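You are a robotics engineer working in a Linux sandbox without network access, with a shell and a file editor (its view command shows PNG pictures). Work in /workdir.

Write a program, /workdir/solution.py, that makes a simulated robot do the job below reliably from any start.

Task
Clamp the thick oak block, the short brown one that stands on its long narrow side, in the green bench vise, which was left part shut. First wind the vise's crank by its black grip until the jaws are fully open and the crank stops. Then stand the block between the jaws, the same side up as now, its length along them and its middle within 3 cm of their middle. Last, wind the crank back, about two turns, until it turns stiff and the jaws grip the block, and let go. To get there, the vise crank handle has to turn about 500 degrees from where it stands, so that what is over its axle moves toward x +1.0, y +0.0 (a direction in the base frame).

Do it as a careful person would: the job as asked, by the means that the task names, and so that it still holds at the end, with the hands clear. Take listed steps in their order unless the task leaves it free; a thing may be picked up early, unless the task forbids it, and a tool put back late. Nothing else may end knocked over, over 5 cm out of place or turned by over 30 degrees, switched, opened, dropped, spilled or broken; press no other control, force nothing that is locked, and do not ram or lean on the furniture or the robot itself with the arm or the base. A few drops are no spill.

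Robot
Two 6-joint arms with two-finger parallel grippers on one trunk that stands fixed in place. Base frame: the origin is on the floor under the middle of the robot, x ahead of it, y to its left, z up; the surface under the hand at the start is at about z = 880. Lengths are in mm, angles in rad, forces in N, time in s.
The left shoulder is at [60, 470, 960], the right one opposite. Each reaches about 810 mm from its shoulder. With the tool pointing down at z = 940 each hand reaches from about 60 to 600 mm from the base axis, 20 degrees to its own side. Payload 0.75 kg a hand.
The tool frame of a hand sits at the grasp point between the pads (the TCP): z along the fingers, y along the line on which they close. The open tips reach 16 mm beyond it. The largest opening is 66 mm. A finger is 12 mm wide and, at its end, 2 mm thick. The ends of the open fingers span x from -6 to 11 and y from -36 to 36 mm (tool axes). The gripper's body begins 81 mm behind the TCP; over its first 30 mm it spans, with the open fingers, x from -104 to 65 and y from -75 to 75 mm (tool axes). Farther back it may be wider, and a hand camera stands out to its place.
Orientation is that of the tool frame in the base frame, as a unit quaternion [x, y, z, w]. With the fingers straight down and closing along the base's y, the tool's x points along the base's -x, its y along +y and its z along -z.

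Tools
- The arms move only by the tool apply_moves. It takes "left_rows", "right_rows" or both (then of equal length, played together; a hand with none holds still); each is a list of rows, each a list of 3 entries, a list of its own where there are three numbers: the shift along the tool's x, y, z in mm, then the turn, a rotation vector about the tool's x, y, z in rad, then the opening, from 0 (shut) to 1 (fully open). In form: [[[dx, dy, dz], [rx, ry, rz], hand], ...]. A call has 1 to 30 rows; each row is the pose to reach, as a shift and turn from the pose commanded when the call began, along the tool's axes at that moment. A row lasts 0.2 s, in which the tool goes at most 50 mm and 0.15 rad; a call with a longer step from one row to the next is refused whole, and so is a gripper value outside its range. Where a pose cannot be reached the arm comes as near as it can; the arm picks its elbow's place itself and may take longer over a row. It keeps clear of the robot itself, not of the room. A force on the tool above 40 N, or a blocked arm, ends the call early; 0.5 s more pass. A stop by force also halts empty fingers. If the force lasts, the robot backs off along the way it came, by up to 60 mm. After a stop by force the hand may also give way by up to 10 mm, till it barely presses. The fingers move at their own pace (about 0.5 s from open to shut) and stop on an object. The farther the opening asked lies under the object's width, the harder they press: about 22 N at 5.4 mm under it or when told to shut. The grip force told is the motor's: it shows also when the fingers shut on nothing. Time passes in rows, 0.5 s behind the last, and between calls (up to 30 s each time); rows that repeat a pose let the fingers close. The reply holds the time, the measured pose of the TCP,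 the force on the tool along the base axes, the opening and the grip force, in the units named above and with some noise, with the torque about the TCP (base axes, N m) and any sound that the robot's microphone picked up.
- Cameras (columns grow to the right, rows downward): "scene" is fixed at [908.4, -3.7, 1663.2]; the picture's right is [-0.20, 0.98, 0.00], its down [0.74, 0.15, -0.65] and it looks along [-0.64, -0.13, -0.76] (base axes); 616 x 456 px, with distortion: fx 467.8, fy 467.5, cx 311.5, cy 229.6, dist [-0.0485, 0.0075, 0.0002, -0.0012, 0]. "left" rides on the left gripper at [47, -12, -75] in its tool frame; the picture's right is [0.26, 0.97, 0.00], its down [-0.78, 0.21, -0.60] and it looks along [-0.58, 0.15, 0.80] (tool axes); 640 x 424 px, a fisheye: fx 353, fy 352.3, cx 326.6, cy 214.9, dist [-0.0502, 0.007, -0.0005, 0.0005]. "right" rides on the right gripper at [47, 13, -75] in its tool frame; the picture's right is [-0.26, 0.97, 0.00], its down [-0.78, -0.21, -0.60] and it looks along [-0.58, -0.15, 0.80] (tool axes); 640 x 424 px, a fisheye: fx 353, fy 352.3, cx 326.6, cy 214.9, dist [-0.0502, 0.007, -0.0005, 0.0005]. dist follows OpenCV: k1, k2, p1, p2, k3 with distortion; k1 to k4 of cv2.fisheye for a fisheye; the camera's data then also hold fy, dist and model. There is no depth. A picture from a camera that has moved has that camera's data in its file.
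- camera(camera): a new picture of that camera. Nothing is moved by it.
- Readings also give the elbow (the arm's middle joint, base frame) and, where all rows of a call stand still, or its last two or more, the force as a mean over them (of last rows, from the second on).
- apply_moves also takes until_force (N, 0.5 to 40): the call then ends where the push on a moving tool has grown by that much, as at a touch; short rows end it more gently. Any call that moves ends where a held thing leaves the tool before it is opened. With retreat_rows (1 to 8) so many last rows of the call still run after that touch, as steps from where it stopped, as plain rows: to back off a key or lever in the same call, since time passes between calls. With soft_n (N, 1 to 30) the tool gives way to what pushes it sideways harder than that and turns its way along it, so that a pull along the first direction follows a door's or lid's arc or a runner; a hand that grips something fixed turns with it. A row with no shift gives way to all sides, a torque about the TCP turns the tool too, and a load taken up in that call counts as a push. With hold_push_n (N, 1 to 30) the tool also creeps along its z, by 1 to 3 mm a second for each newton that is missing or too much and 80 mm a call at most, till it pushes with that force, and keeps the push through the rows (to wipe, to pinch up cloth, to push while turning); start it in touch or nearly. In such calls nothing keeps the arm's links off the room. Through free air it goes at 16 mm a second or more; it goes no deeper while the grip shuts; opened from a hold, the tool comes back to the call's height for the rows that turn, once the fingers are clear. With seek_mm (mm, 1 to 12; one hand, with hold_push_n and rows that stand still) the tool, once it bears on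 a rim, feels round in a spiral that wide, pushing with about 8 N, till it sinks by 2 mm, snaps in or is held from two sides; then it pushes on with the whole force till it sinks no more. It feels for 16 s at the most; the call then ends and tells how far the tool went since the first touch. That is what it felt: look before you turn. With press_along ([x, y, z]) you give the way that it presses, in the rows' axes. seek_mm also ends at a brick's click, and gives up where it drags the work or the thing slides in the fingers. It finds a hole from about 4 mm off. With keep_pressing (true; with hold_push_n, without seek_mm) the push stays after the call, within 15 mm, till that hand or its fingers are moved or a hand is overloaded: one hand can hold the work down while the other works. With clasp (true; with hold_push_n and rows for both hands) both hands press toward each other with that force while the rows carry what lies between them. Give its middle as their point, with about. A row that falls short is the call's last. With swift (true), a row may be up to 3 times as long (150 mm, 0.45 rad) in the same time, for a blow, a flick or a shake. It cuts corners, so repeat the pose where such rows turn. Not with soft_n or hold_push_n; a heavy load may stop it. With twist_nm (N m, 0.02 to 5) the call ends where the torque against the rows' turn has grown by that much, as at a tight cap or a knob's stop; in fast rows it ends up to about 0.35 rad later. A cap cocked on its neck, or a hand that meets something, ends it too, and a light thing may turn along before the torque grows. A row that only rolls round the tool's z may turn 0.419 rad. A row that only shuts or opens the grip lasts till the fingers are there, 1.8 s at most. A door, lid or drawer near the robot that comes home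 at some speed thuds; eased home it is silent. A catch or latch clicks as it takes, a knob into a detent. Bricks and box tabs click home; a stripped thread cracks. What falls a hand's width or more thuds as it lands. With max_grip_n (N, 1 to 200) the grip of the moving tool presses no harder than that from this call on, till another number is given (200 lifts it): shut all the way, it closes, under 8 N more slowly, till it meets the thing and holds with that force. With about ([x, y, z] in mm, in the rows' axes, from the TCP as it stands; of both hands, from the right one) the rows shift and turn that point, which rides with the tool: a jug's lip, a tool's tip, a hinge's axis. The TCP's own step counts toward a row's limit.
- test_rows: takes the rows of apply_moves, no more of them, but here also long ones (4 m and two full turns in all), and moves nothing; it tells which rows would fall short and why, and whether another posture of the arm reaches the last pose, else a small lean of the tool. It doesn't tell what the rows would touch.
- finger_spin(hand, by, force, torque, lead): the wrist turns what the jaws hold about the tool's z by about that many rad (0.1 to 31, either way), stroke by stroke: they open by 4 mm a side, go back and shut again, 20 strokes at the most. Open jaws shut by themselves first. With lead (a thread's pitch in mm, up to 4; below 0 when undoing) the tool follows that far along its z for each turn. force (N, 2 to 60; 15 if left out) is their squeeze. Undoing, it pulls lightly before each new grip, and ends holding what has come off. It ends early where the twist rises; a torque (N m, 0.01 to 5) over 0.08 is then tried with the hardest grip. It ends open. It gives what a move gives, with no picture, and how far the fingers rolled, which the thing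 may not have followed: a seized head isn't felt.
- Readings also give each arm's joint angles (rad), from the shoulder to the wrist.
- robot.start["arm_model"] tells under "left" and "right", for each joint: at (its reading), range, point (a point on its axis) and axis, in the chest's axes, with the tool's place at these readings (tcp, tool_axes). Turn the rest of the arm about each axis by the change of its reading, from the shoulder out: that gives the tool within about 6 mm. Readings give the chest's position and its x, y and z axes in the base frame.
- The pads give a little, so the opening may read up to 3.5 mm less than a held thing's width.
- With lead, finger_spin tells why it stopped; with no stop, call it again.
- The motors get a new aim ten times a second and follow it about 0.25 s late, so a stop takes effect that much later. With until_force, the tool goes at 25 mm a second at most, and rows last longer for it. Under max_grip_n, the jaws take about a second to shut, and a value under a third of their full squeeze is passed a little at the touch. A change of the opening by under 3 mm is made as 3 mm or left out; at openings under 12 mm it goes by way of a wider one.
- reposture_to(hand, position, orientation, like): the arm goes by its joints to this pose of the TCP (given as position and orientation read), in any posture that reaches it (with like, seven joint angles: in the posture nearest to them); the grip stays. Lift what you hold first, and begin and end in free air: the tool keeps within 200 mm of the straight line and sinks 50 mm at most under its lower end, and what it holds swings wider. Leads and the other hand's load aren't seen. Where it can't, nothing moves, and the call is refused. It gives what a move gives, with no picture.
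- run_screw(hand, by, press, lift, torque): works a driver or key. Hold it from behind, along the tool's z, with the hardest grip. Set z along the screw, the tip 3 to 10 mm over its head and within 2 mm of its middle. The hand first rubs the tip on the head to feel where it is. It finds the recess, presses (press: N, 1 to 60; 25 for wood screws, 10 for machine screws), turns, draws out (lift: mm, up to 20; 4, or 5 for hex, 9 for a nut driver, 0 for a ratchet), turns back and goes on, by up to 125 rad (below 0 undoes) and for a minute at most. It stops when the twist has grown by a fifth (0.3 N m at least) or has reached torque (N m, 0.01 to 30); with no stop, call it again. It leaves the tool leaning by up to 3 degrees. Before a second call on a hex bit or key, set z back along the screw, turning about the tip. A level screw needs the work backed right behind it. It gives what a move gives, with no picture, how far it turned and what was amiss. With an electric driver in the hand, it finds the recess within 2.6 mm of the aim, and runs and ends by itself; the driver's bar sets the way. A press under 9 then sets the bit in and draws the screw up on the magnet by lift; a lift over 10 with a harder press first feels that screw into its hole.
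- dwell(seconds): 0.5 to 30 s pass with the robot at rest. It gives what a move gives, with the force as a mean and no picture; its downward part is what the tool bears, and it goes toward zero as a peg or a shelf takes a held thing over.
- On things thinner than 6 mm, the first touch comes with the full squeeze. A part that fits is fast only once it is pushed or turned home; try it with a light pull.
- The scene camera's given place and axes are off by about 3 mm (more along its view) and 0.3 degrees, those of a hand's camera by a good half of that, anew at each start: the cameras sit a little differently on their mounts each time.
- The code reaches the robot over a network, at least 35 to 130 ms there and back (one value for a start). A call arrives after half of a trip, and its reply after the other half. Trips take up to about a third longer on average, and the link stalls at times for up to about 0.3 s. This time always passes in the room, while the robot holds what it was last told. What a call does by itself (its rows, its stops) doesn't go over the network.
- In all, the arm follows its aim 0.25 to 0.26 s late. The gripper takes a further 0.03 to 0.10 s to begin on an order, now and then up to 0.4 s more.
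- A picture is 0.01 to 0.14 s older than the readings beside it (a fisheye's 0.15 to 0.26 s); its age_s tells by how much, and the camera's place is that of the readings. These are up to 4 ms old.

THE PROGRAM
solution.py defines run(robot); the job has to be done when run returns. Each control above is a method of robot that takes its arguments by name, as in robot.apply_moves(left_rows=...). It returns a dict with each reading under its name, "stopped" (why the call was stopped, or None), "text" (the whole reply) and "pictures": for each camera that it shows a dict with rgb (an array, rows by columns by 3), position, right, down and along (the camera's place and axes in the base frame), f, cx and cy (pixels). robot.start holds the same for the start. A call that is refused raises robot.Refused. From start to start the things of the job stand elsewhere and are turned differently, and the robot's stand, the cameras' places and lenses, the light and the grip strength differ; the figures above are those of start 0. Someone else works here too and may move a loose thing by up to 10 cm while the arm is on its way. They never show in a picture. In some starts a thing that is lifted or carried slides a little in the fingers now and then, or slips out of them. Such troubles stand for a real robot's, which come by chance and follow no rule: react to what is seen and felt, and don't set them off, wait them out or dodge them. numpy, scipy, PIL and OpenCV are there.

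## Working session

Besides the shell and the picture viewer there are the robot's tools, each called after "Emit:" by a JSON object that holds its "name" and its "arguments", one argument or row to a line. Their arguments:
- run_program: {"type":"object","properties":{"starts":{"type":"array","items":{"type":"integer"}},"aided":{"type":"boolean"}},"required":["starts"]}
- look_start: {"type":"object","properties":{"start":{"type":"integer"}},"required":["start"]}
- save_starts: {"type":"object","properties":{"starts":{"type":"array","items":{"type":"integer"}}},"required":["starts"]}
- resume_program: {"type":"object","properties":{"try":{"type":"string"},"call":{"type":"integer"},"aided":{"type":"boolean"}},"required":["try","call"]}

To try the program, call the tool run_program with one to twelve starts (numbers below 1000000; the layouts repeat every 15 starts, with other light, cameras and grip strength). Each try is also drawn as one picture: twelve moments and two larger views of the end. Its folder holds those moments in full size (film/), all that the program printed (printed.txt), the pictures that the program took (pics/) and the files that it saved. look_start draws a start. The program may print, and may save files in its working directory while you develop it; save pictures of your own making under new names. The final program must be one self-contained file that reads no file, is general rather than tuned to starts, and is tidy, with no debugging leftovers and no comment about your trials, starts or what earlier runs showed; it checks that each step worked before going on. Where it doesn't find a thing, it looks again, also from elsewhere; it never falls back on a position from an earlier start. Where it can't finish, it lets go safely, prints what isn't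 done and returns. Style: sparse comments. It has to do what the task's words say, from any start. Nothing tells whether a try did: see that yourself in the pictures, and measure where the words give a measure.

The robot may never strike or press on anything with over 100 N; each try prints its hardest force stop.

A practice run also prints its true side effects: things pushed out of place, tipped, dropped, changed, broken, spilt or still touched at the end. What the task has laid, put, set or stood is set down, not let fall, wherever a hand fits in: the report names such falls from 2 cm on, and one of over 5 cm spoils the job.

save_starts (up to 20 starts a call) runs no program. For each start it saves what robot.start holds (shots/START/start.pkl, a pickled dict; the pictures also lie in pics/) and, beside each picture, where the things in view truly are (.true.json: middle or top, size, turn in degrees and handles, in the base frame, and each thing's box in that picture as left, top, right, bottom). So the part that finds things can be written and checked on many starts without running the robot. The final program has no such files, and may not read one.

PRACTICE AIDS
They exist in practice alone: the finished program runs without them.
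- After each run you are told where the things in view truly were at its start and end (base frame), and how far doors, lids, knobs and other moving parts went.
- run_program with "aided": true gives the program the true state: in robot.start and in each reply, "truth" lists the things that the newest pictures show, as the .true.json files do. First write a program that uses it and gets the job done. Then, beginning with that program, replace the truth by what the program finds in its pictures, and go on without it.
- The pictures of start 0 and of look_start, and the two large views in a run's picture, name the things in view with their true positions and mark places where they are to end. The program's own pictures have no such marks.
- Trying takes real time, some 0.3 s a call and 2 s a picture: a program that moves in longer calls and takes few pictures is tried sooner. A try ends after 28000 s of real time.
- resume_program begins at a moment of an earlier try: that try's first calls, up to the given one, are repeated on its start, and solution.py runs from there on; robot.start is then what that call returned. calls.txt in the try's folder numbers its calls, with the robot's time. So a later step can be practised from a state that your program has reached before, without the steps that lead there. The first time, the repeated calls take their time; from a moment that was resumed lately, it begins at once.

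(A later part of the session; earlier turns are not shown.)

```bash
cd /workdir/dev; cat p5_*.py p6_*.py
```

```text
# ---------------------------------------------------------------- the crank

STEP = rad(15)
TILTS = (20, 30, 40, 50, 60, 70, 80)
ROLLS = np.arange(-8, 9) * STEP
BACK = 27.0
BENCH_SHAPE = [slab(-1500, 95, 1500, -45, 0)]


def on_grip(angle, tilt, roll, back=0.0):
    """The tool on the crank's grip, or backed off along its fingers, in the vise's frame."""
    axes = rot([roll, 0, 0]) @ rot(UP * np.pi) @ leaning(tilt)
    return Pose(crank_point(angle) + axes[:, 2] * (np.array([0, 3, 3]) - back), axes)


class Drift:
    """Maps true poses to readings, or back: the joints' errors shift the wrist and turn the hand about it."""

    def __init__(self, before=ORIGIN, after=ORIGIN):
        self.turn, self.shift = after.R @ before.R.T, after(WRIST) - before(WRIST)

    def __call__(self, pose):
        axes = self.turn @ pose.R
        return Pose(pose(WRIST) + self.shift - axes @ WRIST, axes)


class Crank:
    """Winds in strokes: the grip is fixed to its bar, so the hand rolls with it and then takes hold anew."""

    def __init__(self, job):
        self.job, self.stance = job, None
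        self.to_reading = self.to_truth = Drift()
        self.arm = min(job.arms, key=lambda arm: norm(arm.shoulder - job.vise([400, 0, 0])))
        self.surveys = {bend: self.survey(bend) for bend in (1, -1)}
        worst = {bend: min(max(self.strokes(bend, a * STEP, way), default=[-9])[0] for a in range(24) for way in (1, -1))
                 for bend in self.surveys}
        self.bend = 1 if worst[1] > worst[-1] - 0.15 else -1
        LOG("crank arm", self.arm.side, worst)  # DBG

    def comfort(self, angle, pose, bend):
        """Margin and posture for a pose in the vise's frame, with the crank at this angle."""
        arm, vise = self.arm, self.job.vise
        q = arm.solve(self.to_reading(vise * pose), bend)
        if arm.ease(q) < 0:
            return -1.0, q
        bar = np.array([crank_point(angle, 158, r) for r in range(-60, 89, 15)] + [crank_point(angle, 162, 0)])
        room = min(arm.room(q, []) - 8, distance(pose(HAND_POINTS), [(BENCH_SHAPE, ORIGIN)]) - 10,
                   distance(pose(HAND_POINTS[4:]), [(vise_shape(angle)[6:-1], ORIGIN)]) - 5,
                   distance(bar, [(HAND_BODY[:-1], pose)]) - 8)
        return min(arm.ease(q), room / 50), q

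    def survey(self, bend):
        """Margin and posture of holding the grip, by tilt, crank angle and roll."""
        ease = np.zeros((len(TILTS), 24, len(ROLLS)))
        postures = np.zeros(ease.shape + (6,))
        for t, a, r in np.ndindex(ease.shape):
            ease[t, a, r], postures[t, a, r] = self.comfort(a * STEP, on_grip(a * STEP, TILTS[t], ROLLS[r]), bend)
            if ease[t, a, r] > 0:
                backed = self.comfort(a * STEP, on_grip(a * STEP, TILTS[t], ROLLS[r], BACK), bend)[0]
                ease[t, a, r] = min(ease[t, a, r], backed + 0.04)
        return ease, postures

    def strokes(self, bend, angle, way, wanted=8 * STEP):
        """Yields the merit, stance (tilt and first roll) and length of each stroke that can follow."""
        ease, postures = self.surveys[bend]
        first = int(np.round(angle / STEP))
        for t, r in np.ndindex(len(TILTS), len(ROLLS)):
            last = t, first % 24, r
            least, elbow = ease[last], 1.8
            for n in range(1, min(8, r if way > 0 else len(ROLLS) - 1 - r) + 1):
                here = t, (first + way * n) % 24, r - way * n
                least, elbow = min(least, ease[here]), min(elbow, postures[here][2])
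                if least < 0.06 or np.abs(postures[here] - postures[last]).max() > 0.7:
                    break
                last, length = here, n * STEP + way * (first * STEP - angle)
                merit = 1.5 * min(length / wanted, 1) + 3 * min(least, 0.3) + 7 * min(least, 0.16) + 0.8 * elbow
                merit -= abs(TILTS[t] - 52) / 150 + ROLLS[r] ** 4 / 60
                yield merit, (TILTS[t], ROLLS[r] + first * STEP - angle), length

    def plan(self, way, wanted, avoid, firm):
        """The best next stroke, unlike the stances to avoid. For a firm push a pad stands square to it."""
        options = []
        for merit, (tilt, roll), length in self.strokes(self.bend, self.job.angle, way, wanted):
            merit -= sum(abs(tilt - t) < 15 and abs(roll - r) < 1.5 * STEP for t, r in avoid)
            options.append((merit - 0.8 * firm * np.sin(roll + self.job.angle) ** 2, (tilt, roll), length))
        if not options:
            raise Unfinished("the hand cannot follow the crank any further")
        return max(options)[1:]

    def sight(self, anywhere=False):
        """Finds the crank in the hand's own picture, which also tells the arm's error."""
        job, arm, view = self.job, self.arm, self.job.look(self.arm.side)
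        expected = arm.pose * self.to_truth(arm.pose).inv() * job.vise
        guesses = [[(expected, 0.0, 1)], [(expected, 0.0, 2), (job.vise, 0.0, 1)]]
        guesses += [[(expected, wrap(k * np.pi / 6), 1) for k in range(1, 12)]] if anywhere else []
        fits = []
        for group in guesses:
            for pose, turn, doubt in group:
                S = merged(freedoms(pose, [7 * doubt] * 3, [3] * 3, arm.pose.p), freedoms(pose, crank=8))
                fits.append(search(view, vise_shape, pose, job.angle + turn, S, [(BENCH_SHAPE, pose)]))
            fit = max(fits, key=lambda fit: fit.score)
            grip = support(view, vise_shape(fit.angle), fit.pose, part=-1)
            DBG_SIGHT(job, arm, view, fit, grip)  # DBG
            if fit.count > 60 and min(fit.match, grip) > (0.33 if len(fits) == 1 else 0.26):
                true, job.angle = job.vise * fit.pose.inv() * arm.pose, fit.angle
                self.to_reading, self.to_truth = Drift(true, arm.pose), Drift(arm.pose, true)
                return True
        return False

    def command(self, pose):
        return self.to_reading(self.job.vise * pose)

    def passable(self, path, margin=0.0):
        margins, postures = zip(*(self.comfort(self.job.angle, pose, self.bend) for pose in path))
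        return min(margins) > margin and np.abs(np.diff(postures, axis=0)).max() < 0.7

    def standoff(self, stance):
        """A pose well clear of the crank from which the hand can go straight to the grip."""
        near = on_grip(self.job.angle, *stance, BACK)
        finger = -near.R[:, 2]
        options = (near.shifted(far * unit(way)) for far in (85, 60, 40, 25)
                   for way in (finger, finger + UP, finger + EYE[0], UP + EYE[0] / 2, UP))
        return next((pose for pose in options
                     if self.passable([near, *line(near, pose, 15.0)]) and self.passable([pose, pose], 0.12)), near)

    def leave(self):
        if self.stance is not None:
            stance, self.stance = self.stance, None
            self.arm.fingers(1.0)
            for pose in on_grip(self.job.angle, *stance, BACK), self.standoff(stance):
                self.arm.reach(self.command(pose), 8, stops=1)

    def approach(self, stance):
        """Brings the open hand up to the grip and makes sure of where the grip is."""
        job, arm, before = self.job, self.arm, self.job.angle
        path = [on_grip(job.angle, *s, BACK) for s in np.linspace(self.stance or stance, stance, 16)]
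        if self.stance is not None and self.passable(path):
            went = arm.through([self.command(pose) for pose in path], 15.0)
        else:
            self.leave()
            there = arm.travel(arm.solve(self.command(self.standoff(stance)), self.bend), job.obstacles(arm))
            if not there or not self.sight(anywhere=True) or abs(job.angle - before) > STEP:
                return False
            went = arm.reach(self.command(on_grip(job.angle, *stance, BACK)), 5)
        if went:
            self.stance = stance
        elif self.stance is not None:
            self.stance = min((self.stance, stance), key=lambda s: arm.pose.gap(self.command(on_grip(before, *s)))[1])
        return went and self.sight() and abs(job.angle - before) < 2 * STEP

    def take(self, stance):
        if self.approach(stance) and self.arm.reach(self.command(on_grip(self.job.angle, *stance)), 2.5, 12.0):
            LOG("  take", np.degrees(self.job.angle), stance[0], np.degrees(stance[1]), "off", self.arm.pose.p - self.command(on_grip(self.job.angle, *stance)).p, self.arm.q)  # DBG
            if self.arm.fingers(0.0) and 13 < self.arm.width < 25:
                return True
        LOG("  TAKE FAILED", stance, self.arm.width)  # DBG
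        self.leave()
        return False

    def hand(self):
        return self.job.vise.inv() * self.to_truth(self.arm.pose)

    def stroke(self, way, length, firm):
        """Turns the held crank and lets go. A firm stroke feels its way; True if the crank then stands."""
        job, arm, first, held = self.job, self.arm, self.job.angle, self.hand()

        def turned(by):
            turn = rot([-way * by, 0, 0])
            return self.command(Pose(UP * AXLE_Z - turn @ UP * AXLE_Z - [way * by * LEAD, 0, 0], turn) * held)

        def ahead(by):
            return unit(turned(by + 0.01).p - turned(by).p)

        sent, done, steps, stands = 0.0, 0.0, [], False
        while (done if firm else sent) < length and not stands and arm.width > 12:
            start, sent = sent, sent + rad(3) if firm else min(sent + rad(40), length)
            if firm:
                near = min(sent, done + rad(6))
                poses = line(arm.aim, turned(near).shifted(ahead(done) * CRANK_R * (sent - near)), 10.0)
            else:
                poses = [turned(by) for by in np.linspace(start, sent, int((sent - start) / 0.08) + 2)[1:]]
            went = arm.play(poses + poses[-1:])
            steps.append(wrap(way * swing(held.p - UP * AXLE_Z, self.hand().p - UP * AXLE_Z, -EYE[0]) - done))
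            done += steps[-1]
            LOG("    sent %.0f done %.1f lead %.1f" % tuple(np.degrees([first + way * sent, first + way * done, sent - done])), "push %.0f F %.0f" % (-arm.force @ ahead(done), norm(arm.force)), arm.force, arm.width, arm.pose.p - arm.aim.p, DBG_TRUE("vise crank handle", "now"))  # DBG
            stiff = firm and steps[-1] < rad(1.5) and norm(arm.force) > 33
            stands = not went or stiff or sent - done > rad(28)
        job.angle = first + way * done
        self.stance = self.stance[0], self.stance[1] - way * done
        arm.play(line(arm.aim, turned(done), 10.0))
        arm.fingers(1.0)
        return stands

    def wind(self, way, due, doubt):
        """Winds until the crank stands against the hand: at the angle due, or twice within doubt short of it."""
        job, avoid, stood = self.job, [], np.inf
        for _ in range(45):
            left = way * (due - job.angle)
            if left < -np.pi / 2 or len(avoid) > 5:
                break
            firm = left < rad(50)
            wanted = max(left, 0) + rad(25) if firm else min(left - rad(25), 8 * STEP)
            stance, length = self.plan(way, wanted, avoid, firm)
            if not self.take(stance):
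                avoid.append(stance)
            elif not self.stroke(way, length if firm else min(length, wanted), firm):
                avoid = []
            else:
                self.arm.reach(self.command(on_grip(job.angle, *self.stance, BACK)), 6)
                self.sight()
                left, again = way * (due - job.angle), abs(job.angle - stood) < rad(3)
                if firm and left < (doubt if again else 0):
                    self.leave()
                    return True
                avoid, stood = (avoid if again else []) + [stance], job.angle
        self.leave()
        return False


# ---------------------------------------------------------------- the block

OVER_JAWS = JAW_Z - SLIDE_Z
HOVER = OVER_JAWS + 28
Carry = namedtuple("Carry", "arm grip turn lean share")


def on_block(turn, tilt):
    """The tool on the block, shallow enough for the fingertips to stay above the jaws."""
    return upright(0, 0, 0, turn) * Pose(UP * (BLOCK[2] / 2 - 7), leaning(tilt))


def in_vise(turn, lean=0.0, above=0.0):
    """The block over its seat. Higher up it may lean toward the arm, which gains reach."""
    foot = Pose(UP * (SLIDE_Z + above), rot([0, rad(lean) * ramp(above, 25, OVER_JAWS + 10), 0]))
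    return foot * upright(0, 0, BLOCK[2] / 2, turn)


def way_over(arm, start, hover, share):
    """The tool's stops from the bench to over the vise; it rises over the given share of the way."""
    back = rot((1 - share) * rotvec(start.R @ hover.R.T)[2] * UP)
    via = Pose(hover.p + (1 - share) * (start.p - hover.p) * [1, 1, 0], back @ hover.R)
    elbow = min(0.8, arm.solve(hover)[2])
    return [arm.drawn_in(start.shifted(30 * UP), elbow), arm.drawn_in(via, elbow), hover]


class Handler:
    """Takes the block to the vise with one hand, while the other hand's camera watches it go in."""

    def __init__(self, job):
        self.job = job
        self.carry = self.arm = self.grip = None
        self.trail, self.cameras = [], ["scene"]

    def plan(self, block):
        """The easiest hold and way over for a block that stands there; None if there is none."""
        job, holds = self.job, []
        vise = [(vise_shape(job.angle), job.vise)]
        for arm, side, tilt, turn, lean in product(job.arms, (0, np.pi), range(-70, 71, 5), (np.pi / 2, -np.pi / 2),
                                                   (0, 5, -5, 10, -10)):
            grip, hover = on_block(side, tilt), job.vise * in_vise(turn, lean, HOVER)
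            ends = [pose * grip for pose in (block, hover.shifted(15 * UP), job.vise * in_vise(turn))]
            ease = min(arm.ease(arm.solve(pose)) for pose in ends)
            if ease > 0.02:
                room = min(arm.room(arm.solve(ends[0]), [*vise, (BENCH_SHAPE, job.vise)]),
                           distance(ends[2](HAND_POINTS[4:]), vise) + 5)
                cost = abs(tilt) / 500 + 0.1 * (tilt < 0) + abs(lean) / 200 + block.gap(hover)[1] / 10
                if room > 10:
                    holds.append((min(room, 30) / 150 - cost, ease, Carry(arm, grip, turn, lean, 0)))
        options = []
        for merit, ease, carry in sorted(holds, key=lambda hold: -hold[0] - min(hold[1], 0.35))[:25]:
            arm, grip = carry.arm, carry.grip
            body = np.vstack([grip.inv()(BLOCK_POINTS), HAND_POINTS])
            for share in (0, 0.2, 0.4, 0.6):
                stops = way_over(arm, block * grip, job.vise * in_vise(carry.turn, carry.lean, HOVER) * grip, share)
                postures = [arm.solve(pose) for pose in (block * grip, *stops)]
                path = legs(postures, 0.08)
                least = min(ease, *map(arm.ease, path))
                gaps = [distance(arm.at(q)(body), vise) for q in (postures[0], *path)]
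                tilt = max(np.arccos(min(1, (arm.at(q) * grip.inv()).R[2, 2])) for q in path)
                if least > 0.02 and min(gaps) > min(20, gaps[0] - 3) and tilt < 0.45:
                    options.append((merit + min(least, 0.35) - share / 50, carry._replace(share=share)))
                    DBG_OPT(options[-1][0], arm.side, np.degrees(np.arccos(-grip.R[2, 2])), carry.turn, carry.lean, share, least, min(gaps), np.degrees(tilt))  # DBG
        DBG_OPT()  # DBG
        return max(options, key=lambda option: option[0])[1] if options else None

    def sight(self, camera, block, shift, least):
        """The standing block in a new picture, near a guess; None if it is not there."""
        view, blockers = self.job.look(camera), self.job.blockers(camera)
        fit = search(view, block_shape, block, 0.0, loose(view, block, shift, shift / 2), blockers)
        DBG_BLOCK(self.job, view, fit)  # DBG
        there = fit.count > 30 and fit.match > 0.25 and fit.cover > least and woodiness(view, fit.pose, blockers) > 0.7
        return fit.pose if there else None

    def viewpoint(self, arm, block, grip):
        """A posture from which the hand's camera has all of the block in view."""
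        hold, options = block * grip, []
        for far, turn in product((230, 200, 270), (0, -15, 15, -30, 30, 45)):
            axes = hold.R @ rot([0, rad(turn), 0])
            ray = axes @ arm.mount.R @ unit(np.array([0, -0.25, 1]))
            q = arm.solve(arm.drawn_in(Pose(block.p - far * ray - axes @ arm.mount.p, axes), 0.6))
            if arm.ease(q) > 0.05:
                room = arm.room(q, self.job.obstacles(arm))
                options.append((min(room, 55) - abs(turn) / 5 - abs(far - 230) / 10, tuple(q)))
        return np.array(max(options)[1]) if options else None

    def pick(self, block):
        """Looks at the block from near by and takes hold of it. False if that did not work."""
        job, carry = self.job, self.plan(block)
        if carry is None:
            return False
        arm = carry.arm
        job.park(other=arm)
        if not arm.travel(self.viewpoint(arm, block, carry.grip), job.obstacles(arm)):
            return False
        seen = self.sight(arm.side, block, 14, 0.7)
        if seen is None:
            return False

        def above(height):
            return (seen * carry.grip).shifted(height * UP)

        things = job.obstacles(arm, clutter=False) + [(block_shape(), seen)]
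        if arm.travel(arm.solve(arm.drawn_in(above(65), 0.55)), things):
            for _ in range(3):
                arm.reach(arm.drawn_in(above(33), 0.33), 3, 15.0, stops=2)
                before, seen = seen, self.sight(arm.side, seen, 5, 0.3)
                if seen is None or abs(before.inv()(seen.p)[1]) < 4:
                    break
            if seen is not None and arm.reach(above(12), 3, 10.0) and arm.reach(above(0), 2.5, 10.0):
                LOG("grasp off", arm.pose.p - above(0).p, seen.p, arm.q, "lead", arm.aim.p - arm.pose.p)  # DBG
                self.carry, self.arm, self.grip = carry, arm, seen.inv() * arm.pose
                if abs(arm.pose.p[2] - above(0).p[2]) < 4.5 and arm.fingers(0.0) and self.holding():
                    self.trail = [arm.pose]
                    return True
        LOG("PICK FAILED", arm.width)  # DBG
        self.withdraw(arm, 1.0)
        return False

    def withdraw(self, arm, opening):
        """Opens the hand and lifts it clear of the block."""
        start, self.trail = arm.pose, []
        arm.fingers(opening)
        for height in (30, 60):
            arm.reach(arm.drawn_in(start.shifted(height * UP), min(arm.q[2] - 0.1, 0.6)), 8, 12.0, stops=3)
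        arm.fingers(1.0)

    def holding(self):
        return abs(self.arm.width - BLOCK[1] + 1) < 5

    def held(self):
        return self.arm.pose * self.grip.inv()

    def target(self, above):
        return self.job.vise * in_vise(self.carry.turn, self.carry.lean, above)

    def post(self):
        """Brings the other hand's camera to where it looks along the jaws."""
        job, options = self.job, []
        watcher = next(arm for arm in job.arms if arm is not self.arm)
        centre = job.vise([0, 0, JAW_Z + 5])
        worker = [solid for above in (0, HOVER)
                  for solid in self.arm.solids(self.arm.solve(self.target(above) * self.grip))]
        for bearing, rise, far, roll in product(range(0, 360, 15), (15, 30), (270, 330), range(-180, 180, 30)):
            ray = -job.vise.R @ rot(UP * rad(bearing)) @ rot([0, -rad(rise), 0]) @ EYE[0]
            right = unit(cross(ray, UP))
            axes = np.column_stack([right, cross(ray, right), ray]) @ rot(UP * rad(roll)) @ rot([-0.15, 0, 0])
            eye = Pose(centre - far * ray, axes)
            q = watcher.solve(eye * watcher.mount.inv())
            if watcher.ease(q) > 0.15 and q[2] > 0.9:
                rays = unit(self.target(30)(BLOCK_POINTS[::5]) - eye.p)
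                hidden = np.mean([cast(shape, at.inv()(eye.p), rays @ at.R).min(0) < far - 90 for shape, at in worker])
                askew = abs(abs(np.cos(rad(bearing))) - 0.4)
                options.append((-askew - 4 * hidden - far / 600 - np.abs(q - watcher.q).sum() / 20, tuple(q)))
        things = job.obstacles(watcher)
        free = (np.array(q) for _, q in sorted(options, reverse=True) if watcher.room(np.array(q), things + worker) > 60)
        posted = any(watcher.travel(q, things) for q in islice(free, 3))
        self.cameras = [watcher.side] * posted + ["scene"]
        LOG("post", posted, watcher.pose.p, watcher.q)  # DBG

    def locate(self, block, spread):
        """The block's pose against the vise, both seen in the same pictures; None if no camera shows it."""
        job, found = self.job, None
        for camera in self.cameras:
            view, blockers = job.look(camera), job.blockers(camera)
            if job.align(view, [(block_shape(), block)]):
                fit = search(view, block_shape, block, 0.0, spread, blockers)
                DBG_HELD(job, view, fit, block)  # DBG
                if fit.match > 0.3 and fit.count > 15 and woodiness(view, fit.pose, blockers) > 0.6:
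                    found, block, spread = fit.pose, fit.pose, fit.spread
        return found

    def measure(self, doubt):
        """Corrects the hold by what the cameras show, for the arm's error and for a slide in the fingers."""
        for size in (doubt, 2.5 * doubt):
            block = self.held()
            block = self.locate(block, freedoms(block, size * np.array([6, 4, 5]), size * np.array([2, 4, 2]), self.arm.pose.p))
            if block is not None:
                self.grip = block.inv() * self.arm.pose
                return True
        return False

    def move(self, above, within, stops=3):
        return self.arm.reach(self.target(above) * self.grip, within, 12.0, stops=stops) and self.holding()

    def bring(self):
        """Lifts the block and carries it to over the jaws."""
        arm = self.arm
        if arm.q[2] < 0.78:
            arm.fold(0.85)
            LOG("fold", arm.q, arm.pose.p - self.trail[0].p, arm.force)  # DBG
        for stop in way_over(arm, self.trail[0], self.target(HOVER) * self.grip, self.carry.share):
            arrived = self.holding() and arm.reach(stop, 6, 20.0, straight=False, stops=5)
            LOG("carry", arm.pose.p - stop.p, arm.aim.p - arm.pose.p, arm.q, arm.force, arm.width, DBG_TRUE("oak corner block", "centre"))  # DBG
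            if not (arrived and self.holding()):
                return False
            self.trail.append(stop)
        return True

    def line_up(self, above, doubt):
        for _ in range(6):
            if not self.measure(doubt):
                return False
            off, doubt = (self.held()(BLOCK_POINTS) - self.target(above)(BLOCK_POINTS)) @ self.job.vise.R, 1.0
            LOG("over", above, np.abs(off).max(0))  # DBG
            if (np.abs(off) < [3.2, 8, 6]).all():
                return True
            self.move(above, 1.5)
            if not self.holding():
                return False
        return np.abs(off[:, 0]).max() < 5

    def lower(self):
        """Lets the block down until it bears, and takes the push off again."""
        arm, free, still = self.arm, self.arm.aim, 0
        while still < 2 or arm.aim.p[2] > arm.pose.p[2] - 7:
            before = arm.pose.p[2]
            if not arm.through([arm.aim.shifted(-5 * UP)]) or not self.holding() or before < BENCH + 50:
                return
            free, still = (arm.aim, 0) if before - arm.pose.p[2] > 1.5 else (free, still + 1)
            LOG("lower", self.held().p - self.target(0).p, arm.aim.p - arm.pose.p, arm.force, DBG_TRUE("oak corner block", "centre"))  # DBG
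        arm.through([free])

    def insert(self):
        """Lines the block up with the jaws and stands it on the slide between them."""
        if not (self.line_up(HOVER, 2.0) and self.move(OVER_JAWS + 9, 2) and self.line_up(OVER_JAWS + 9, 1.0)):
            return False
        for above in (OVER_JAWS - 4, 38, 25, 15, 5):
            if not self.move(above, 3, stops=1) or (above == 25 and not self.measure(1.0)):
                return False
            LOG("down", above, self.held().p - self.target(above).p, self.arm.aim.p - self.arm.pose.p, self.arm.force, DBG_TRUE("oak corner block", "centre"))  # DBG
        self.lower()
        self.measure(1.0)
        LOG("seated", self.held().p - self.target(0).p)  # DBG
        return self.holding() and (np.abs(self.job.vise.inv()(self.held().p) - in_vise(0).p) < [8, 18, 10]).all()

    def place(self):
        """Stands the held block in the vise and lets go. If that fails, it goes back on the bench."""
        self.post()
        if self.bring():
            for _ in range(3):
                if self.insert():
                    self.withdraw(self.arm, 0.8)
                    return True
                LOG("INSERT FAILED", self.arm.width)  # DBG
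                if not self.holding():
                    break
                self.move(HOVER, 5)
        self.put_back()
        return False

    def put_back(self):
        if not self.trail:
            return
        arm = self.arm
        LOG("PUT BACK", arm.width)  # DBG
        if self.holding():
            for stop in self.trail[:0:-1] + [arm.drawn_in(self.trail[0].shifted(20 * UP), 0.35)]:
                arm.reach(stop, 5, 15.0, straight=False, stops=3)
            self.lower()
        self.withdraw(arm, 1.0)

    def standing(self):
        """Whether the pictures show the block upright in the middle of the jaws."""
        seat = self.job.vise * in_vise(np.pi / 2)
        block = self.locate(seat, freedoms(seat, (15, 4, 3), (3, 1.5, 2)))
        LOG("standing", block and self.job.vise.inv()(block.p) - in_vise(0).p)  # DBG
        return block is not None and (np.abs(seat.inv()(block.p)) < [25, 10, 9]).all() and block.R[2, 2] > 0.98
```

```bash
cd /workdir/dev; cat p8_*.py dbg.py; cat t14.py; cat t8.py; cat dv.py; cat mont.py
```

```text
# ---------------------------------------------------------------- the job

CLUTTER = [slab(-1500, 70, 1500, 0, 90)]
CLAMPED = (50 - BLOCK[1]) / LEAD


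class Job:
    def __init__(self, robot):
        self.robot = robot
        self.arms = [Arm(robot, "left"), Arm(robot, "right")]
        self.angle = rad(500)
        self.vise = self.crank = None
        self.handler = Handler(self)

    def look(self, camera):
        reply = self.robot.camera(camera=camera)
        DBG_KEEP(self, reply, camera)  # DBG
        return View(reply["pictures"][camera], camera)

    def blockers(self, camera, vise=True):
        solids = [solid for arm in self.arms if arm.side != camera for solid in arm.solids()]
        return solids + ([(vise_shape(self.angle), self.vise)] if vise else [])

    def obstacles(self, arm, clutter=True):
        others = [solid for other in self.arms if other is not arm for solid in other.solids()]
        if self.vise is None:
            return [([slab(200, 1500, 1500, BENCH - 45, BENCH + 170)], ORIGIN)] + others
        in_jaws = [slab(-19, 19, 70, SLIDE_Z, SLIDE_Z + BLOCK[2])]
        return [(BENCH_SHAPE + (CLUTTER + in_jaws) * clutter + vise_shape(self.angle), self.vise)] + others

    def align(self, view, hiding=()):
        """Corrects a camera's place so that it shows the vise where it is taken to be."""
        shift, tilt = (3.0, 0.2) if view.camera == "scene" else (9.0, 2.5)
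        S = merged(freedoms(self.vise, [shift] * 3, [tilt] * 3, view.pose.p), freedoms(self.vise, [3] * 3, crank=4))
        blockers = [*self.blockers(view.camera, vise=False), *hiding, (BENCH_SHAPE, self.vise)]
        fit = search(view, vise_shape, self.vise, self.angle, S, blockers)
        DBG_ALIGN(self, view, fit, blockers)  # DBG
        if fit.match < 0.24 or fit.count < 40:
            return False
        view.pose = self.vise * fit.pose.inv() * view.pose
        return True

    def park(self, other=None):
        for arm in self.arms:
            q = arm.solve(Pose(arm.shoulder + [220, 0, 220], leaning(0)))
            if arm is not other and np.abs(arm.q - q).max() > 0.15:
                arm.travel(q, self.obstacles(arm))

    def views(self, places):
        """Yields the scene's picture, and then hand cameras' pictures of the places from high above."""
        self.park()
        yield self.look("scene")
        for place in places:
            arm = min(self.arms, key=lambda arm: norm(arm.shoulder - place))
            x, y, _ = place - arm.shoulder
            axes = rot(UP * np.arctan2(y, x)) @ leaning(0)
            pose = arm.drawn_in(Pose(place - axes @ arm.mount([0, 0, 430]), axes), 0.9)
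            self.park(other=arm)
            if arm.travel(arm.solve(pose), self.obstacles(arm)):
                yield self.look(arm.side)

    def locate_vise(self):
        first, best = View(self.robot.start["pictures"]["scene"], "scene"), None
        for view in chain([first], self.views(grid((450,), (-250, 150, -550, 450), BENCH))):
            fit = find_vise(view, self.angle, self.blockers(view.camera, vise=False))
            if fit is not None and fit.match > 0.3 and (best is None or fit.score > best.score):
                best = fit
            LOG("vise", view.camera, fit and (fit.pose.p, np.degrees(fit.pose.yaw), fit.score, fit.match, fit.count))  # DBG
            if best is not None and best.score > (45 if view is first else 28):
                self.vise = upright(*best.pose.p[:2], BENCH, best.pose.yaw)
                return
        raise Unfinished("the vise was not found")

    def locate_block(self, tried):
        """The likeliest place of the standing block; each failed try there counts against it."""
        places = self.vise(grid((-60,), (-230, 230, -420, 420)))
        found = []
        for view in self.views(sorted((p for p in places if p[0] > 300), key=lambda p: norm(p - self.vise.p))):
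            if view.camera != "scene":
                self.align(view)
            fits = find_block(view, self.vise, self.blockers(view.camera))
            DBG_CANDS(self, view, fits)  # DBG
            for fit in fits:
                block = upright(*fit.pose.p[:2], BENCH + BLOCK[2] / 2, fit.pose.yaw)
                found.append((fit.cover - 0.4 * sum(norm(block.p - other.p) < 30 for other in tried), block))
            if any(merit > 1.4 for merit, _ in found):
                break
        merit, block = max(found, key=lambda item: item[0], default=(0, None))
        if merit < 0.4:
            raise Unfinished("no standing block was found that a hand can take")
        return block

    def load(self):
        """Stands the block in the open vise."""
        handler, tried = self.handler, []
        for _ in range(8):
            tried.append(self.locate_block(tried))
            if handler.pick(tried[-1]):
                tried.pop()
                handler.place()
                if handler.standing():
                    return
        raise Unfinished("the block does not stand in the vise")

    def wind(self, way, due, doubt, trouble):
        self.park(other=self.crank.arm)
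        if not self.crank.wind(way, due, doubt):
            raise Unfinished(trouble)
        LOG("WOUND", np.degrees(self.angle))  # DBG

    def run(self):
        self.locate_vise()
        self.crank = Crank(self)
        self.wind(-1, rad(3), rad(8), "the crank is not at its open stop")
        self.load()
        self.wind(1, CLAMPED + rad(10), rad(25), "the crank did not turn stiff on the block")
        self.handler.cameras = [self.crank.arm.side, "scene"]
        if not self.handler.standing():
            raise Unfinished("the pictures do not show the block in the middle of the jaws")

    def finish(self):
        self.handler.put_back()
        if self.crank is not None:
            self.crank.leave()
        self.park()


def run(robot):
    job = Job(robot)
    try:
        job.run()
    except (Unfinished, robot.Refused) as trouble:
        print("Not done:", trouble)
    else:
        print("The block is clamped in the vise.")
    job.finish()
import pickle, os
np.set_printoptions(precision=1,suppress=True,linewidth=200)
def LOG(*a): print(*[round(float(x),2) if isinstance(x,(float,np.floating)) else x for x in a])
_N=[0]; TRUTH={}
def DBG_KEEP(job,reply,camera):
    _N[0]+=1; TRUTH.clear(); TRUTH.update({t['name']:t for t in reply.get('truth',[])})
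    arms={a.side:(a.pose.p,a.pose.R,a.q,a.width) for a in job.arms}
    pickle.dump(dict(reply={k:v for k,v in reply.items() if k!='arm_model'},arms=arms,angle=job.angle,vise=None if job.vise is None else (job.vise.p,job.vise.R)),open('k%03d_%s.pkl'%(_N[0],camera),'wb'))
def DBG_DRAW(view,items,tag=''):
    im=np.ascontiguousarray(view.rgb[...,::-1])
    for parts,pose,*bl in items:
        e=outline(parts,pose,view,bl[0] if bl else ()); xy=view.project(pose(e.P))
        for p,kd in zip(xy,e.kind):
            if np.abs(p).max()<2000: cv2.circle(im,tuple(p.round().astype(int)),1,[(255,255,0),(0,0,255),(0,255,255),(255,0,0)][kd],-1)
    cv2.imwrite('o%03d_%s%s.jpg'%(_N[0],view.camera,tag),im)
def DBG_SIGHT(job,arm,view,fit,grip):
    g=crank_point(fit.angle); h=TRUTH.get('vise crank handle')
    LOG('  sight',_N[0],'m %.2f n %d grip %.2f'%(fit.match,fit.count,grip),'ang %.1f (was %.1f)'%(np.degrees(fit.angle),np.degrees(job.angle)),'true',h and h['now'],'err',fit.pose(g)-job.vise(g),np.degrees(rotvec(fit.pose.R@job.vise.R.T)))
    DBG_DRAW(view,[(vise_shape(fit.angle),fit.pose,[(BENCH_SHAPE,fit.pose)])])
def RESUME(robot,start):
    s=pickle.load(open('/workdir/shots/%d/start.pkl'%start,'rb'))
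    if 'arm_model' in robot.start and 'pictures' in robot.start and len(robot.start['pictures'])==3 and robot.start['clock']<0.5: return Job(robot)
    now=robot.apply_moves(left_rows=[[[0,0,0],[0,0,0],1.0]]) if 'left_position' not in robot.start else robot.start
    keep=robot.start
    robot.start=s
    job=Job(robot)
    for a in job.arms: a.read(now); a.aim=a.pose; a.opening=1.0 if a.width>60 else 0.0
    return job
_REC=[]
def DBG_REPLY(arm,reply):
    _REC.append(dict(side=arm.side,aim=(arm.aim.p,arm.aim.R),qa=arm.solve(arm.aim,np.sign(arm.q[4])),q=arm.q,pose=(arm.pose.p,arm.pose.R),f=arm.force,t=reply[arm.side+'_torque'],stopped=reply['stopped'],w=arm.width,clock=reply['clock']))
    pickle.dump(_REC,open('rec.pkl','wb'))
    TRUTH.update({t['name']:t for t in reply.get('truth',[])})
    if reply['stopped'] or 'short' in reply['text']: LOG(arm.side,'REPLY',[l[:220] for l in reply['text'].split('\n') if ('short' in l or 'stop' in l) and not l.startswith('stops so')])
    for l in reply['text'].split('\n'):
        if 'sound' in l or 'heard' in l: LOG('SOUND',l[:200])
def DBG_TRUE(name,key): return TRUTH.get(name,{}).get(key)
_O=[]
def DBG_OPT(*a):
    if a: _O.append(a); return
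    for o in sorted(_O,reverse=True)[:1]: LOG('plan merit,side,tilt,turn,lean,share,ease,gap',*o)
    _O.clear()
def DBG_BLOCK(job,view,fit):
    bl=job.blockers(view.camera)
    LOG('  block',_N[0],view.camera,'s %.1f m %.2f c %.2f n %d'%(fit.score,fit.match,fit.cover,fit.count),'wood %.2f'%woodiness(view,fit.pose,bl),fit.pose.p,np.degrees(rotvec(fit.pose.R)),'true',DBG_TRUE('oak corner block','centre'),DBG_TRUE('oak corner block','yaw'))
    DBG_DRAW(view,[(block_shape(),fit.pose,bl)])
def DBG_ALIGN(job,view,fit,bl):
    LOG('  align',_N[0],view.camera,'m %.2f n %d ang %.0f'%(fit.match,fit.count,np.degrees(fit.angle)),fit.pose.p-job.vise.p,np.degrees(rotvec(fit.pose.R@job.vise.R.T)))
    DBG_DRAW(view,[(vise_shape(fit.angle),fit.pose,bl)])
def TRUE_VISE():
    h=TRUTH.get('vise crank handle')
    if h is None: return None
    u=unit(-np.array(h['axis'],float)); o=np.array(h['pivot'])-(90-LEAD*rad(h['now']))*u
    return upright(o[0],o[1],880,np.arctan2(u[1],u[0]))
def DBG_HELD(job,view,fit,before):
    rel=job.vise.inv()*fit.pose; V=TRUE_VISE(); c=DBG_TRUE('oak corner block','centre')
    r=rel.R@rot(-UP*np.sign(rel.yaw)*np.pi/2)
    LOG('  held',_N[0],view.camera,'m %.2f c %.2f n %d w %.2f'%(fit.match,fit.cover,fit.count,woodiness(view,fit.pose,job.blockers(view.camera))),'rel',rel.p,np.degrees(rotvec(r)),'true',V and c and V.inv()(c),DBG_TRUE('oak corner block','yaw'),'sd',norm(job.vise.R.T@fit.spread[3:6]),np.degrees(norm(job.vise.R.T@fit.spread[:3])),'moved',fit.pose.p-before.p)
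    DBG_DRAW(view,[(vise_shape(job.angle),job.vise,[(block_shape(),fit.pose)]+job.blockers(view.camera,False)),(block_shape(),fit.pose,job.blockers(view.camera))])
def DBG_CANDS(job,view,fits):
    fits=sorted(fits,key=lambda f:-f.cover)
    for f in fits[:3]: LOG('  cand',_N[0],view.camera,'c %.2f m %.2f n %d'%(f.cover,f.match,f.count),f.pose.p,np.degrees(f.pose.yaw),'true',DBG_TRUE('oak corner block','centre'))
    DBG_DRAW(view,[(block_shape(),f.pose) for f in fits[:1]])
def DBG_BEST(fits):
    c=DBG_TRUE('oak corner block','centre')
    return next(f for f in fits if c is None or norm(f.pose.p-c)<25).pose
from dv import *
class Rb: pass
np.set_printoptions(precision=2,linewidth=220)
for s in map(int,sys.argv[1:]):
    st,T=load(s); V,a=tv(T); rb=Rb(); rb.start=st; j=Job(rb); j.vise=V; t=time.time()
    j.angle=0; h=Handler(j); B=tb(T); c=h.plan(B)
    P=[B*c.grip]+way_over(c.arm,B*c.grip,V*in_vise(c.turn,c.lean,HOVER)*c.grip,c.share)+[V*in_vise(c.turn)*c.grip]
    q=h.viewpoint(c.arm,B,c.grip)
    print(s,B.p,V.p[:2],*[c.arm.solve(p)[[1,2,4]] for p in P],'view',c.arm.at(q).p,'%.1f'%(time.time()-t))
from dv import *
class Rb: pass
for s in map(int,sys.argv[1:]):
    st,T=load(s); V,a=tv(T); rb=Rb(); rb.start=st; j=Job(rb); j.vise=V; t=time.time()
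    c=Crank(j); print(s,c.arm.side,c.bend,'%.1fs'%(time.time()-t))
    for way,due in((-1,rad(3)),(1,rad(730))):
        out=[]; prev=None
        while way*(due-j.angle)>0:
            left=way*(due-j.angle); firm=left<rad(50); w=left+rad(25) if firm else min(left-rad(25),8*STEP); (t,r),l=c.plan(way,w,[],firm); l=l if firm else min(l,w)
            ok=prev is not None and c.passable([on_grip(j.angle,*x,BACK) for x in np.linspace(prev,(t,r),16)])
            so='' if ok else ' SO%s/%.0f'%('-' if prev is None else '%.0f'%norm(c.standoff(prev).p-on_grip(j.angle,*prev,BACK).p),norm(c.standoff((t,r)).p-on_grip(j.angle,t,r,BACK).p))
            m=[c.comfort(j.angle+way*x,on_grip(j.angle+way*x,t,r-way*x),c.bend) for x in np.linspace(0,l,9)]
            out.append('%.0f:t%d r%.0f l%.0f e%.2f q%.1f%s'%(np.degrees(j.angle),t,np.degrees(r),np.degrees(l),min(x[0] for x in m),min(x[1][2] for x in m),so)); j.angle+=way*l; prev=(t,r-way*l)
        j.angle=0; print('  ',' | '.join(out))
import json,pickle,glob,sys,os,time
from PIL import Image
for f in sorted(glob.glob('/workdir/dev/p[0-9]_*.py')): exec(compile(open(f).read(),f,'exec'))
exec(open('/workdir/dev/dbg.py').read())
from common import load
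from mont import mont
np.set_printoptions(precision=1,suppress=True,linewidth=200)
def tv(T):
    h=T['vise crank handle']; u=-np.array(h['axis']); u/=np.linalg.norm(u); a=rad(h['now'])
    o=np.array(h['pivot'])-(90-LEAD*a)*u
    return upright(o[0],o[1],880,np.arctan2(u[1],u[0])),a
def tb(T):
    b=T['oak corner block']; return upright(b['centre'][0],b['centre'][1],b['centre'][2]+.5,rad(b['yaw']))
def draw(view,items,k=2,crop=True):
    im=cv2.resize(view.rgb,None,fx=k,fy=k,interpolation=cv2.INTER_CUBIC); A=[]
    for parts,pose,*bl in items:
        e=outline(parts,pose,view,bl[0] if bl else ()); xy=view.project(pose(e.P)); A.append(xy)
        for p,kd in zip(xy,e.kind):
            if np.abs(p).max()<2000: cv2.circle(im,tuple(((p+.5)*k-.5).round().astype(int)),1 if k<3 else 2,[(0,255,255),(255,0,0),(255,255,0),(0,0,255)][kd],-1)
    if crop:
        A=np.vstack(A); lo=np.clip(A.min(0)-15,0,None)*k; hi=np.clip(A.max(0)+15,20,2000)*k
        im=im[int(lo[1]):int(hi[1]),int(lo[0]):int(hi[0])]
    return im
import sys,glob
from PIL import Image,ImageDraw
def mont(fs,cols=3,k=1.0,out='/workdir/pics/m.png'):
    w,h=int(640*k),int(440*k); W=Image.new('RGB',(w*cols,h*((len(fs)+cols-1)//cols)))
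    for i,f in enumerate(fs):
        im=Image.open(f).convert('RGB') if isinstance(f,str) else Image.fromarray(f)
        s=min(w/im.width,h/im.height); im=im.resize((int(im.width*s),int(im.height*s)),Image.LANCZOS)
        if isinstance(f,str): ImageDraw.Draw(im).text((3,3),'/'.join(f.split('/')[-3::2]),fill=(255,255,0))
        W.paste(im,((i%cols)*w,(i//cols)*h))
    W.save(out)
if __name__=='__main__': mont(sys.argv[3:],int(sys.argv[1]),float(sys.argv[2]))
```

```bash
cd /workdir/dev; export OMP_NUM_THREADS=1; python3 t14.py 0 1 2 3 4 5 6 7 8 9 10 11 12 13 14 2>&1 | tail -40
```

```text
plan merit,side,tilt,turn,lean,share,ease,gap 0.51 right 20.0 -1.57 0 0 0.35 29.69 0.35
0 [ 605.  -222.   922.5] [ 370.   -194.67] [0.69 0.9  1.24] [0.69 0.81 1.33] [0.43 0.8  1.6 ] [0.04 1.36 1.51] [0.03 1.65 1.24] view [ 528.86 -226.11 1056.17] 1.7
plan merit,side,tilt,turn,lean,share,ease,gap 0.34 left 50.0 -1.57 5 0 0.28 27.48 5.0
1 [670.  298.  922.5] [399.75 123.25] [0.92 0.68 1.34] [0.8  0.8  1.34] [0.55 0.81 1.44] [0.51 0.87 1.88] [0.56 1.06 1.78] view [ 550.22  291.55 1055.98] 1.7
plan merit,side,tilt,turn,lean,share,ease,gap 0.46 right 45.0 -1.57 0 0 0.36 29.65 2.25
2 [ 710.  -237.   922.5] [ 370.   -194.67] [0.82 0.82 0.81] [0.77 0.82 0.86] [0.52 0.81 1.1 ] [-0.12  1.7   1.19] [-0.08  1.94  0.98] view [ 586.18 -250.24 1044.64] 1.8
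plan merit,side,tilt,turn,lean,share,ease,gap 0.45 right 5.0 -1.57 0 0 0.35 1.52 0.05
3 [ 517.  -362.   922.5] [ 370.   -294.67] [0.35 1.43 1.27] [0.34 1.36 1.36] [0.39 0.82 1.85] [-0.04  1.42  1.69] [-0.06  1.71  1.41] view [ 495.55 -347.82 1103.17] 1.7
plan merit,side,tilt,turn,lean,share,ease,gap 0.48 left 0.0 -1.57 10 0 0.35 25.57 10.0
4 [560.  267.  922.5] [399.75 123.25] [0.7  0.84 1.6 ] [0.67 0.8  1.67] [0.4  0.81 1.76] [0.32 0.94 1.7 ] [0.46 0.99 1.69] view [ 547.28  311.35 1059.91] 1.6
plan merit,side,tilt,turn,lean,share,ease,gap 0.48 right 35.0 -1.57 0 0 0.35 29.63 0.89
5 [ 674.  -245.   922.5] [ 370.   -244.67] [0.75 0.88 0.97] [0.73 0.82 1.04] [0.48 0.81 1.3 ] [-0.2   1.71  1.24] [-0.18  1.97  1.  ] view [ 550.01 -266.65 1055.77] 1.8
plan merit,side,tilt,turn,lean,share,ease,gap 0.48 right 35.0 -1.57 0 0 0.35 29.63 1.41
6 [ 673.  -257.   922.5] [ 370.   -194.67] [0.72 0.93 0.94] [0.72 0.84 1.03] [0.48 0.81 1.29] [-0.07  1.57  1.29] [-0.05  1.83  1.06] view [ 554.14 -275.29 1056.12] 1.7
plan merit,side,tilt,turn,lean,share,ease,gap 0.52 right 15.0 -1.57 0 0 0.35 29.66 0.25
7 [ 602.  -231.   922.5] [ 370.   -194.67] [0.74 0.81 1.36] [0.68 0.81 1.42] [0.42 0.8  1.69] [0.08 1.29 1.59] [0.06 1.59 1.31] view [ 518.83 -242.74 1059.64] 1.7
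plan merit,side,tilt,turn,lean,share,ease,gap 0.54 right 5.0 -1.57 0 0 0.35 18.47 0.04
8 [ 534.  -333.   922.5] [ 370.   -294.67] [0.44 1.3  1.32] [0.42 1.22 1.41] [0.4  0.8  1.85] [-0.04  1.42  1.69] [-0.06  1.71  1.41] view [ 514.2  -324.47 1064.38] 1.8
plan merit,side,tilt,turn,lean,share,ease,gap 0.49 right 30.0 -1.57 0 0 0.35 29.67 0.7
9 [ 638.  -211.   922.5] [ 370.   -194.67] [0.73 0.88 1.07] [0.72 0.8  1.16] [0.46 0.8  1.42] [-0.04  1.5   1.36] [-0.03  1.77  1.11] view [ 561.67 -203.08 1044.83] 1.7
plan merit,side,tilt,turn,lean,share,ease,gap 0.47 right 40.0 -1.57 0 0 0.35 29.68 0.86
10 [ 663.  -176.   922.5] [ 420.   -144.67] [0.81 0.8  0.96] [0.75 0.81 1.  ] [0.49 0.82 1.24] [0.14 1.35 1.26] [0.15 1.61 1.04] view [ 539.7  -202.34 1050.95] 1.7
plan merit,side,tilt,turn,lean,share,ease,gap 0.42 left 30.0 -1.57 10 0 0.35 26.52 10.0
11 [602.  257.  922.5] [399.75 123.25] [0.76 0.82 1.44] [0.72 0.8  1.49] [0.46 0.82 1.56] [0.37 0.97 1.74] [0.5  1.01 1.73] view [ 522.32  251.07 1059.91] 1.8
plan merit,side,tilt,turn,lean,share,ease,gap 0.49 right 30.0 -1.57 0 0 0.35 29.68 0.75
12 [ 664.  -274.   922.5] [ 420.   -194.67] [0.71 0.91 1.03] [0.71 0.81 1.13] [0.45 0.81 1.39] [0.07 1.37 1.34] [0.08 1.64 1.09] view [ 541.11 -294.89 1059.5 ] 1.9
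plan merit,side,tilt,turn,lean,share,ease,gap 0.45 right 50.0 -1.57 0 0 0.35 29.67 2.59
13 [ 714.  -218.   922.5] [ 370.   -194.67] [0.84 0.84 0.73] [0.8  0.8  0.79] [0.55 0.8  1.01] [-0.14  1.76  1.14] [-0.09  1.99  0.97] view [ 547.18 -260.63 1056.11] 1.8
plan merit,side,tilt,turn,lean,share,ease,gap 0.27 left 55.0 -1.57 10 0 0.26 26.49 10.0
14 [668.  282.  922.5] [469.75 123.25] [0.95 0.67 1.35] [0.85 0.76 1.36] [0.61 0.75 1.4 ] [0.62 0.75 1.78] [0.75 0.77 1.78] view [ 552.38  269.46 1050.97] 1.1
```

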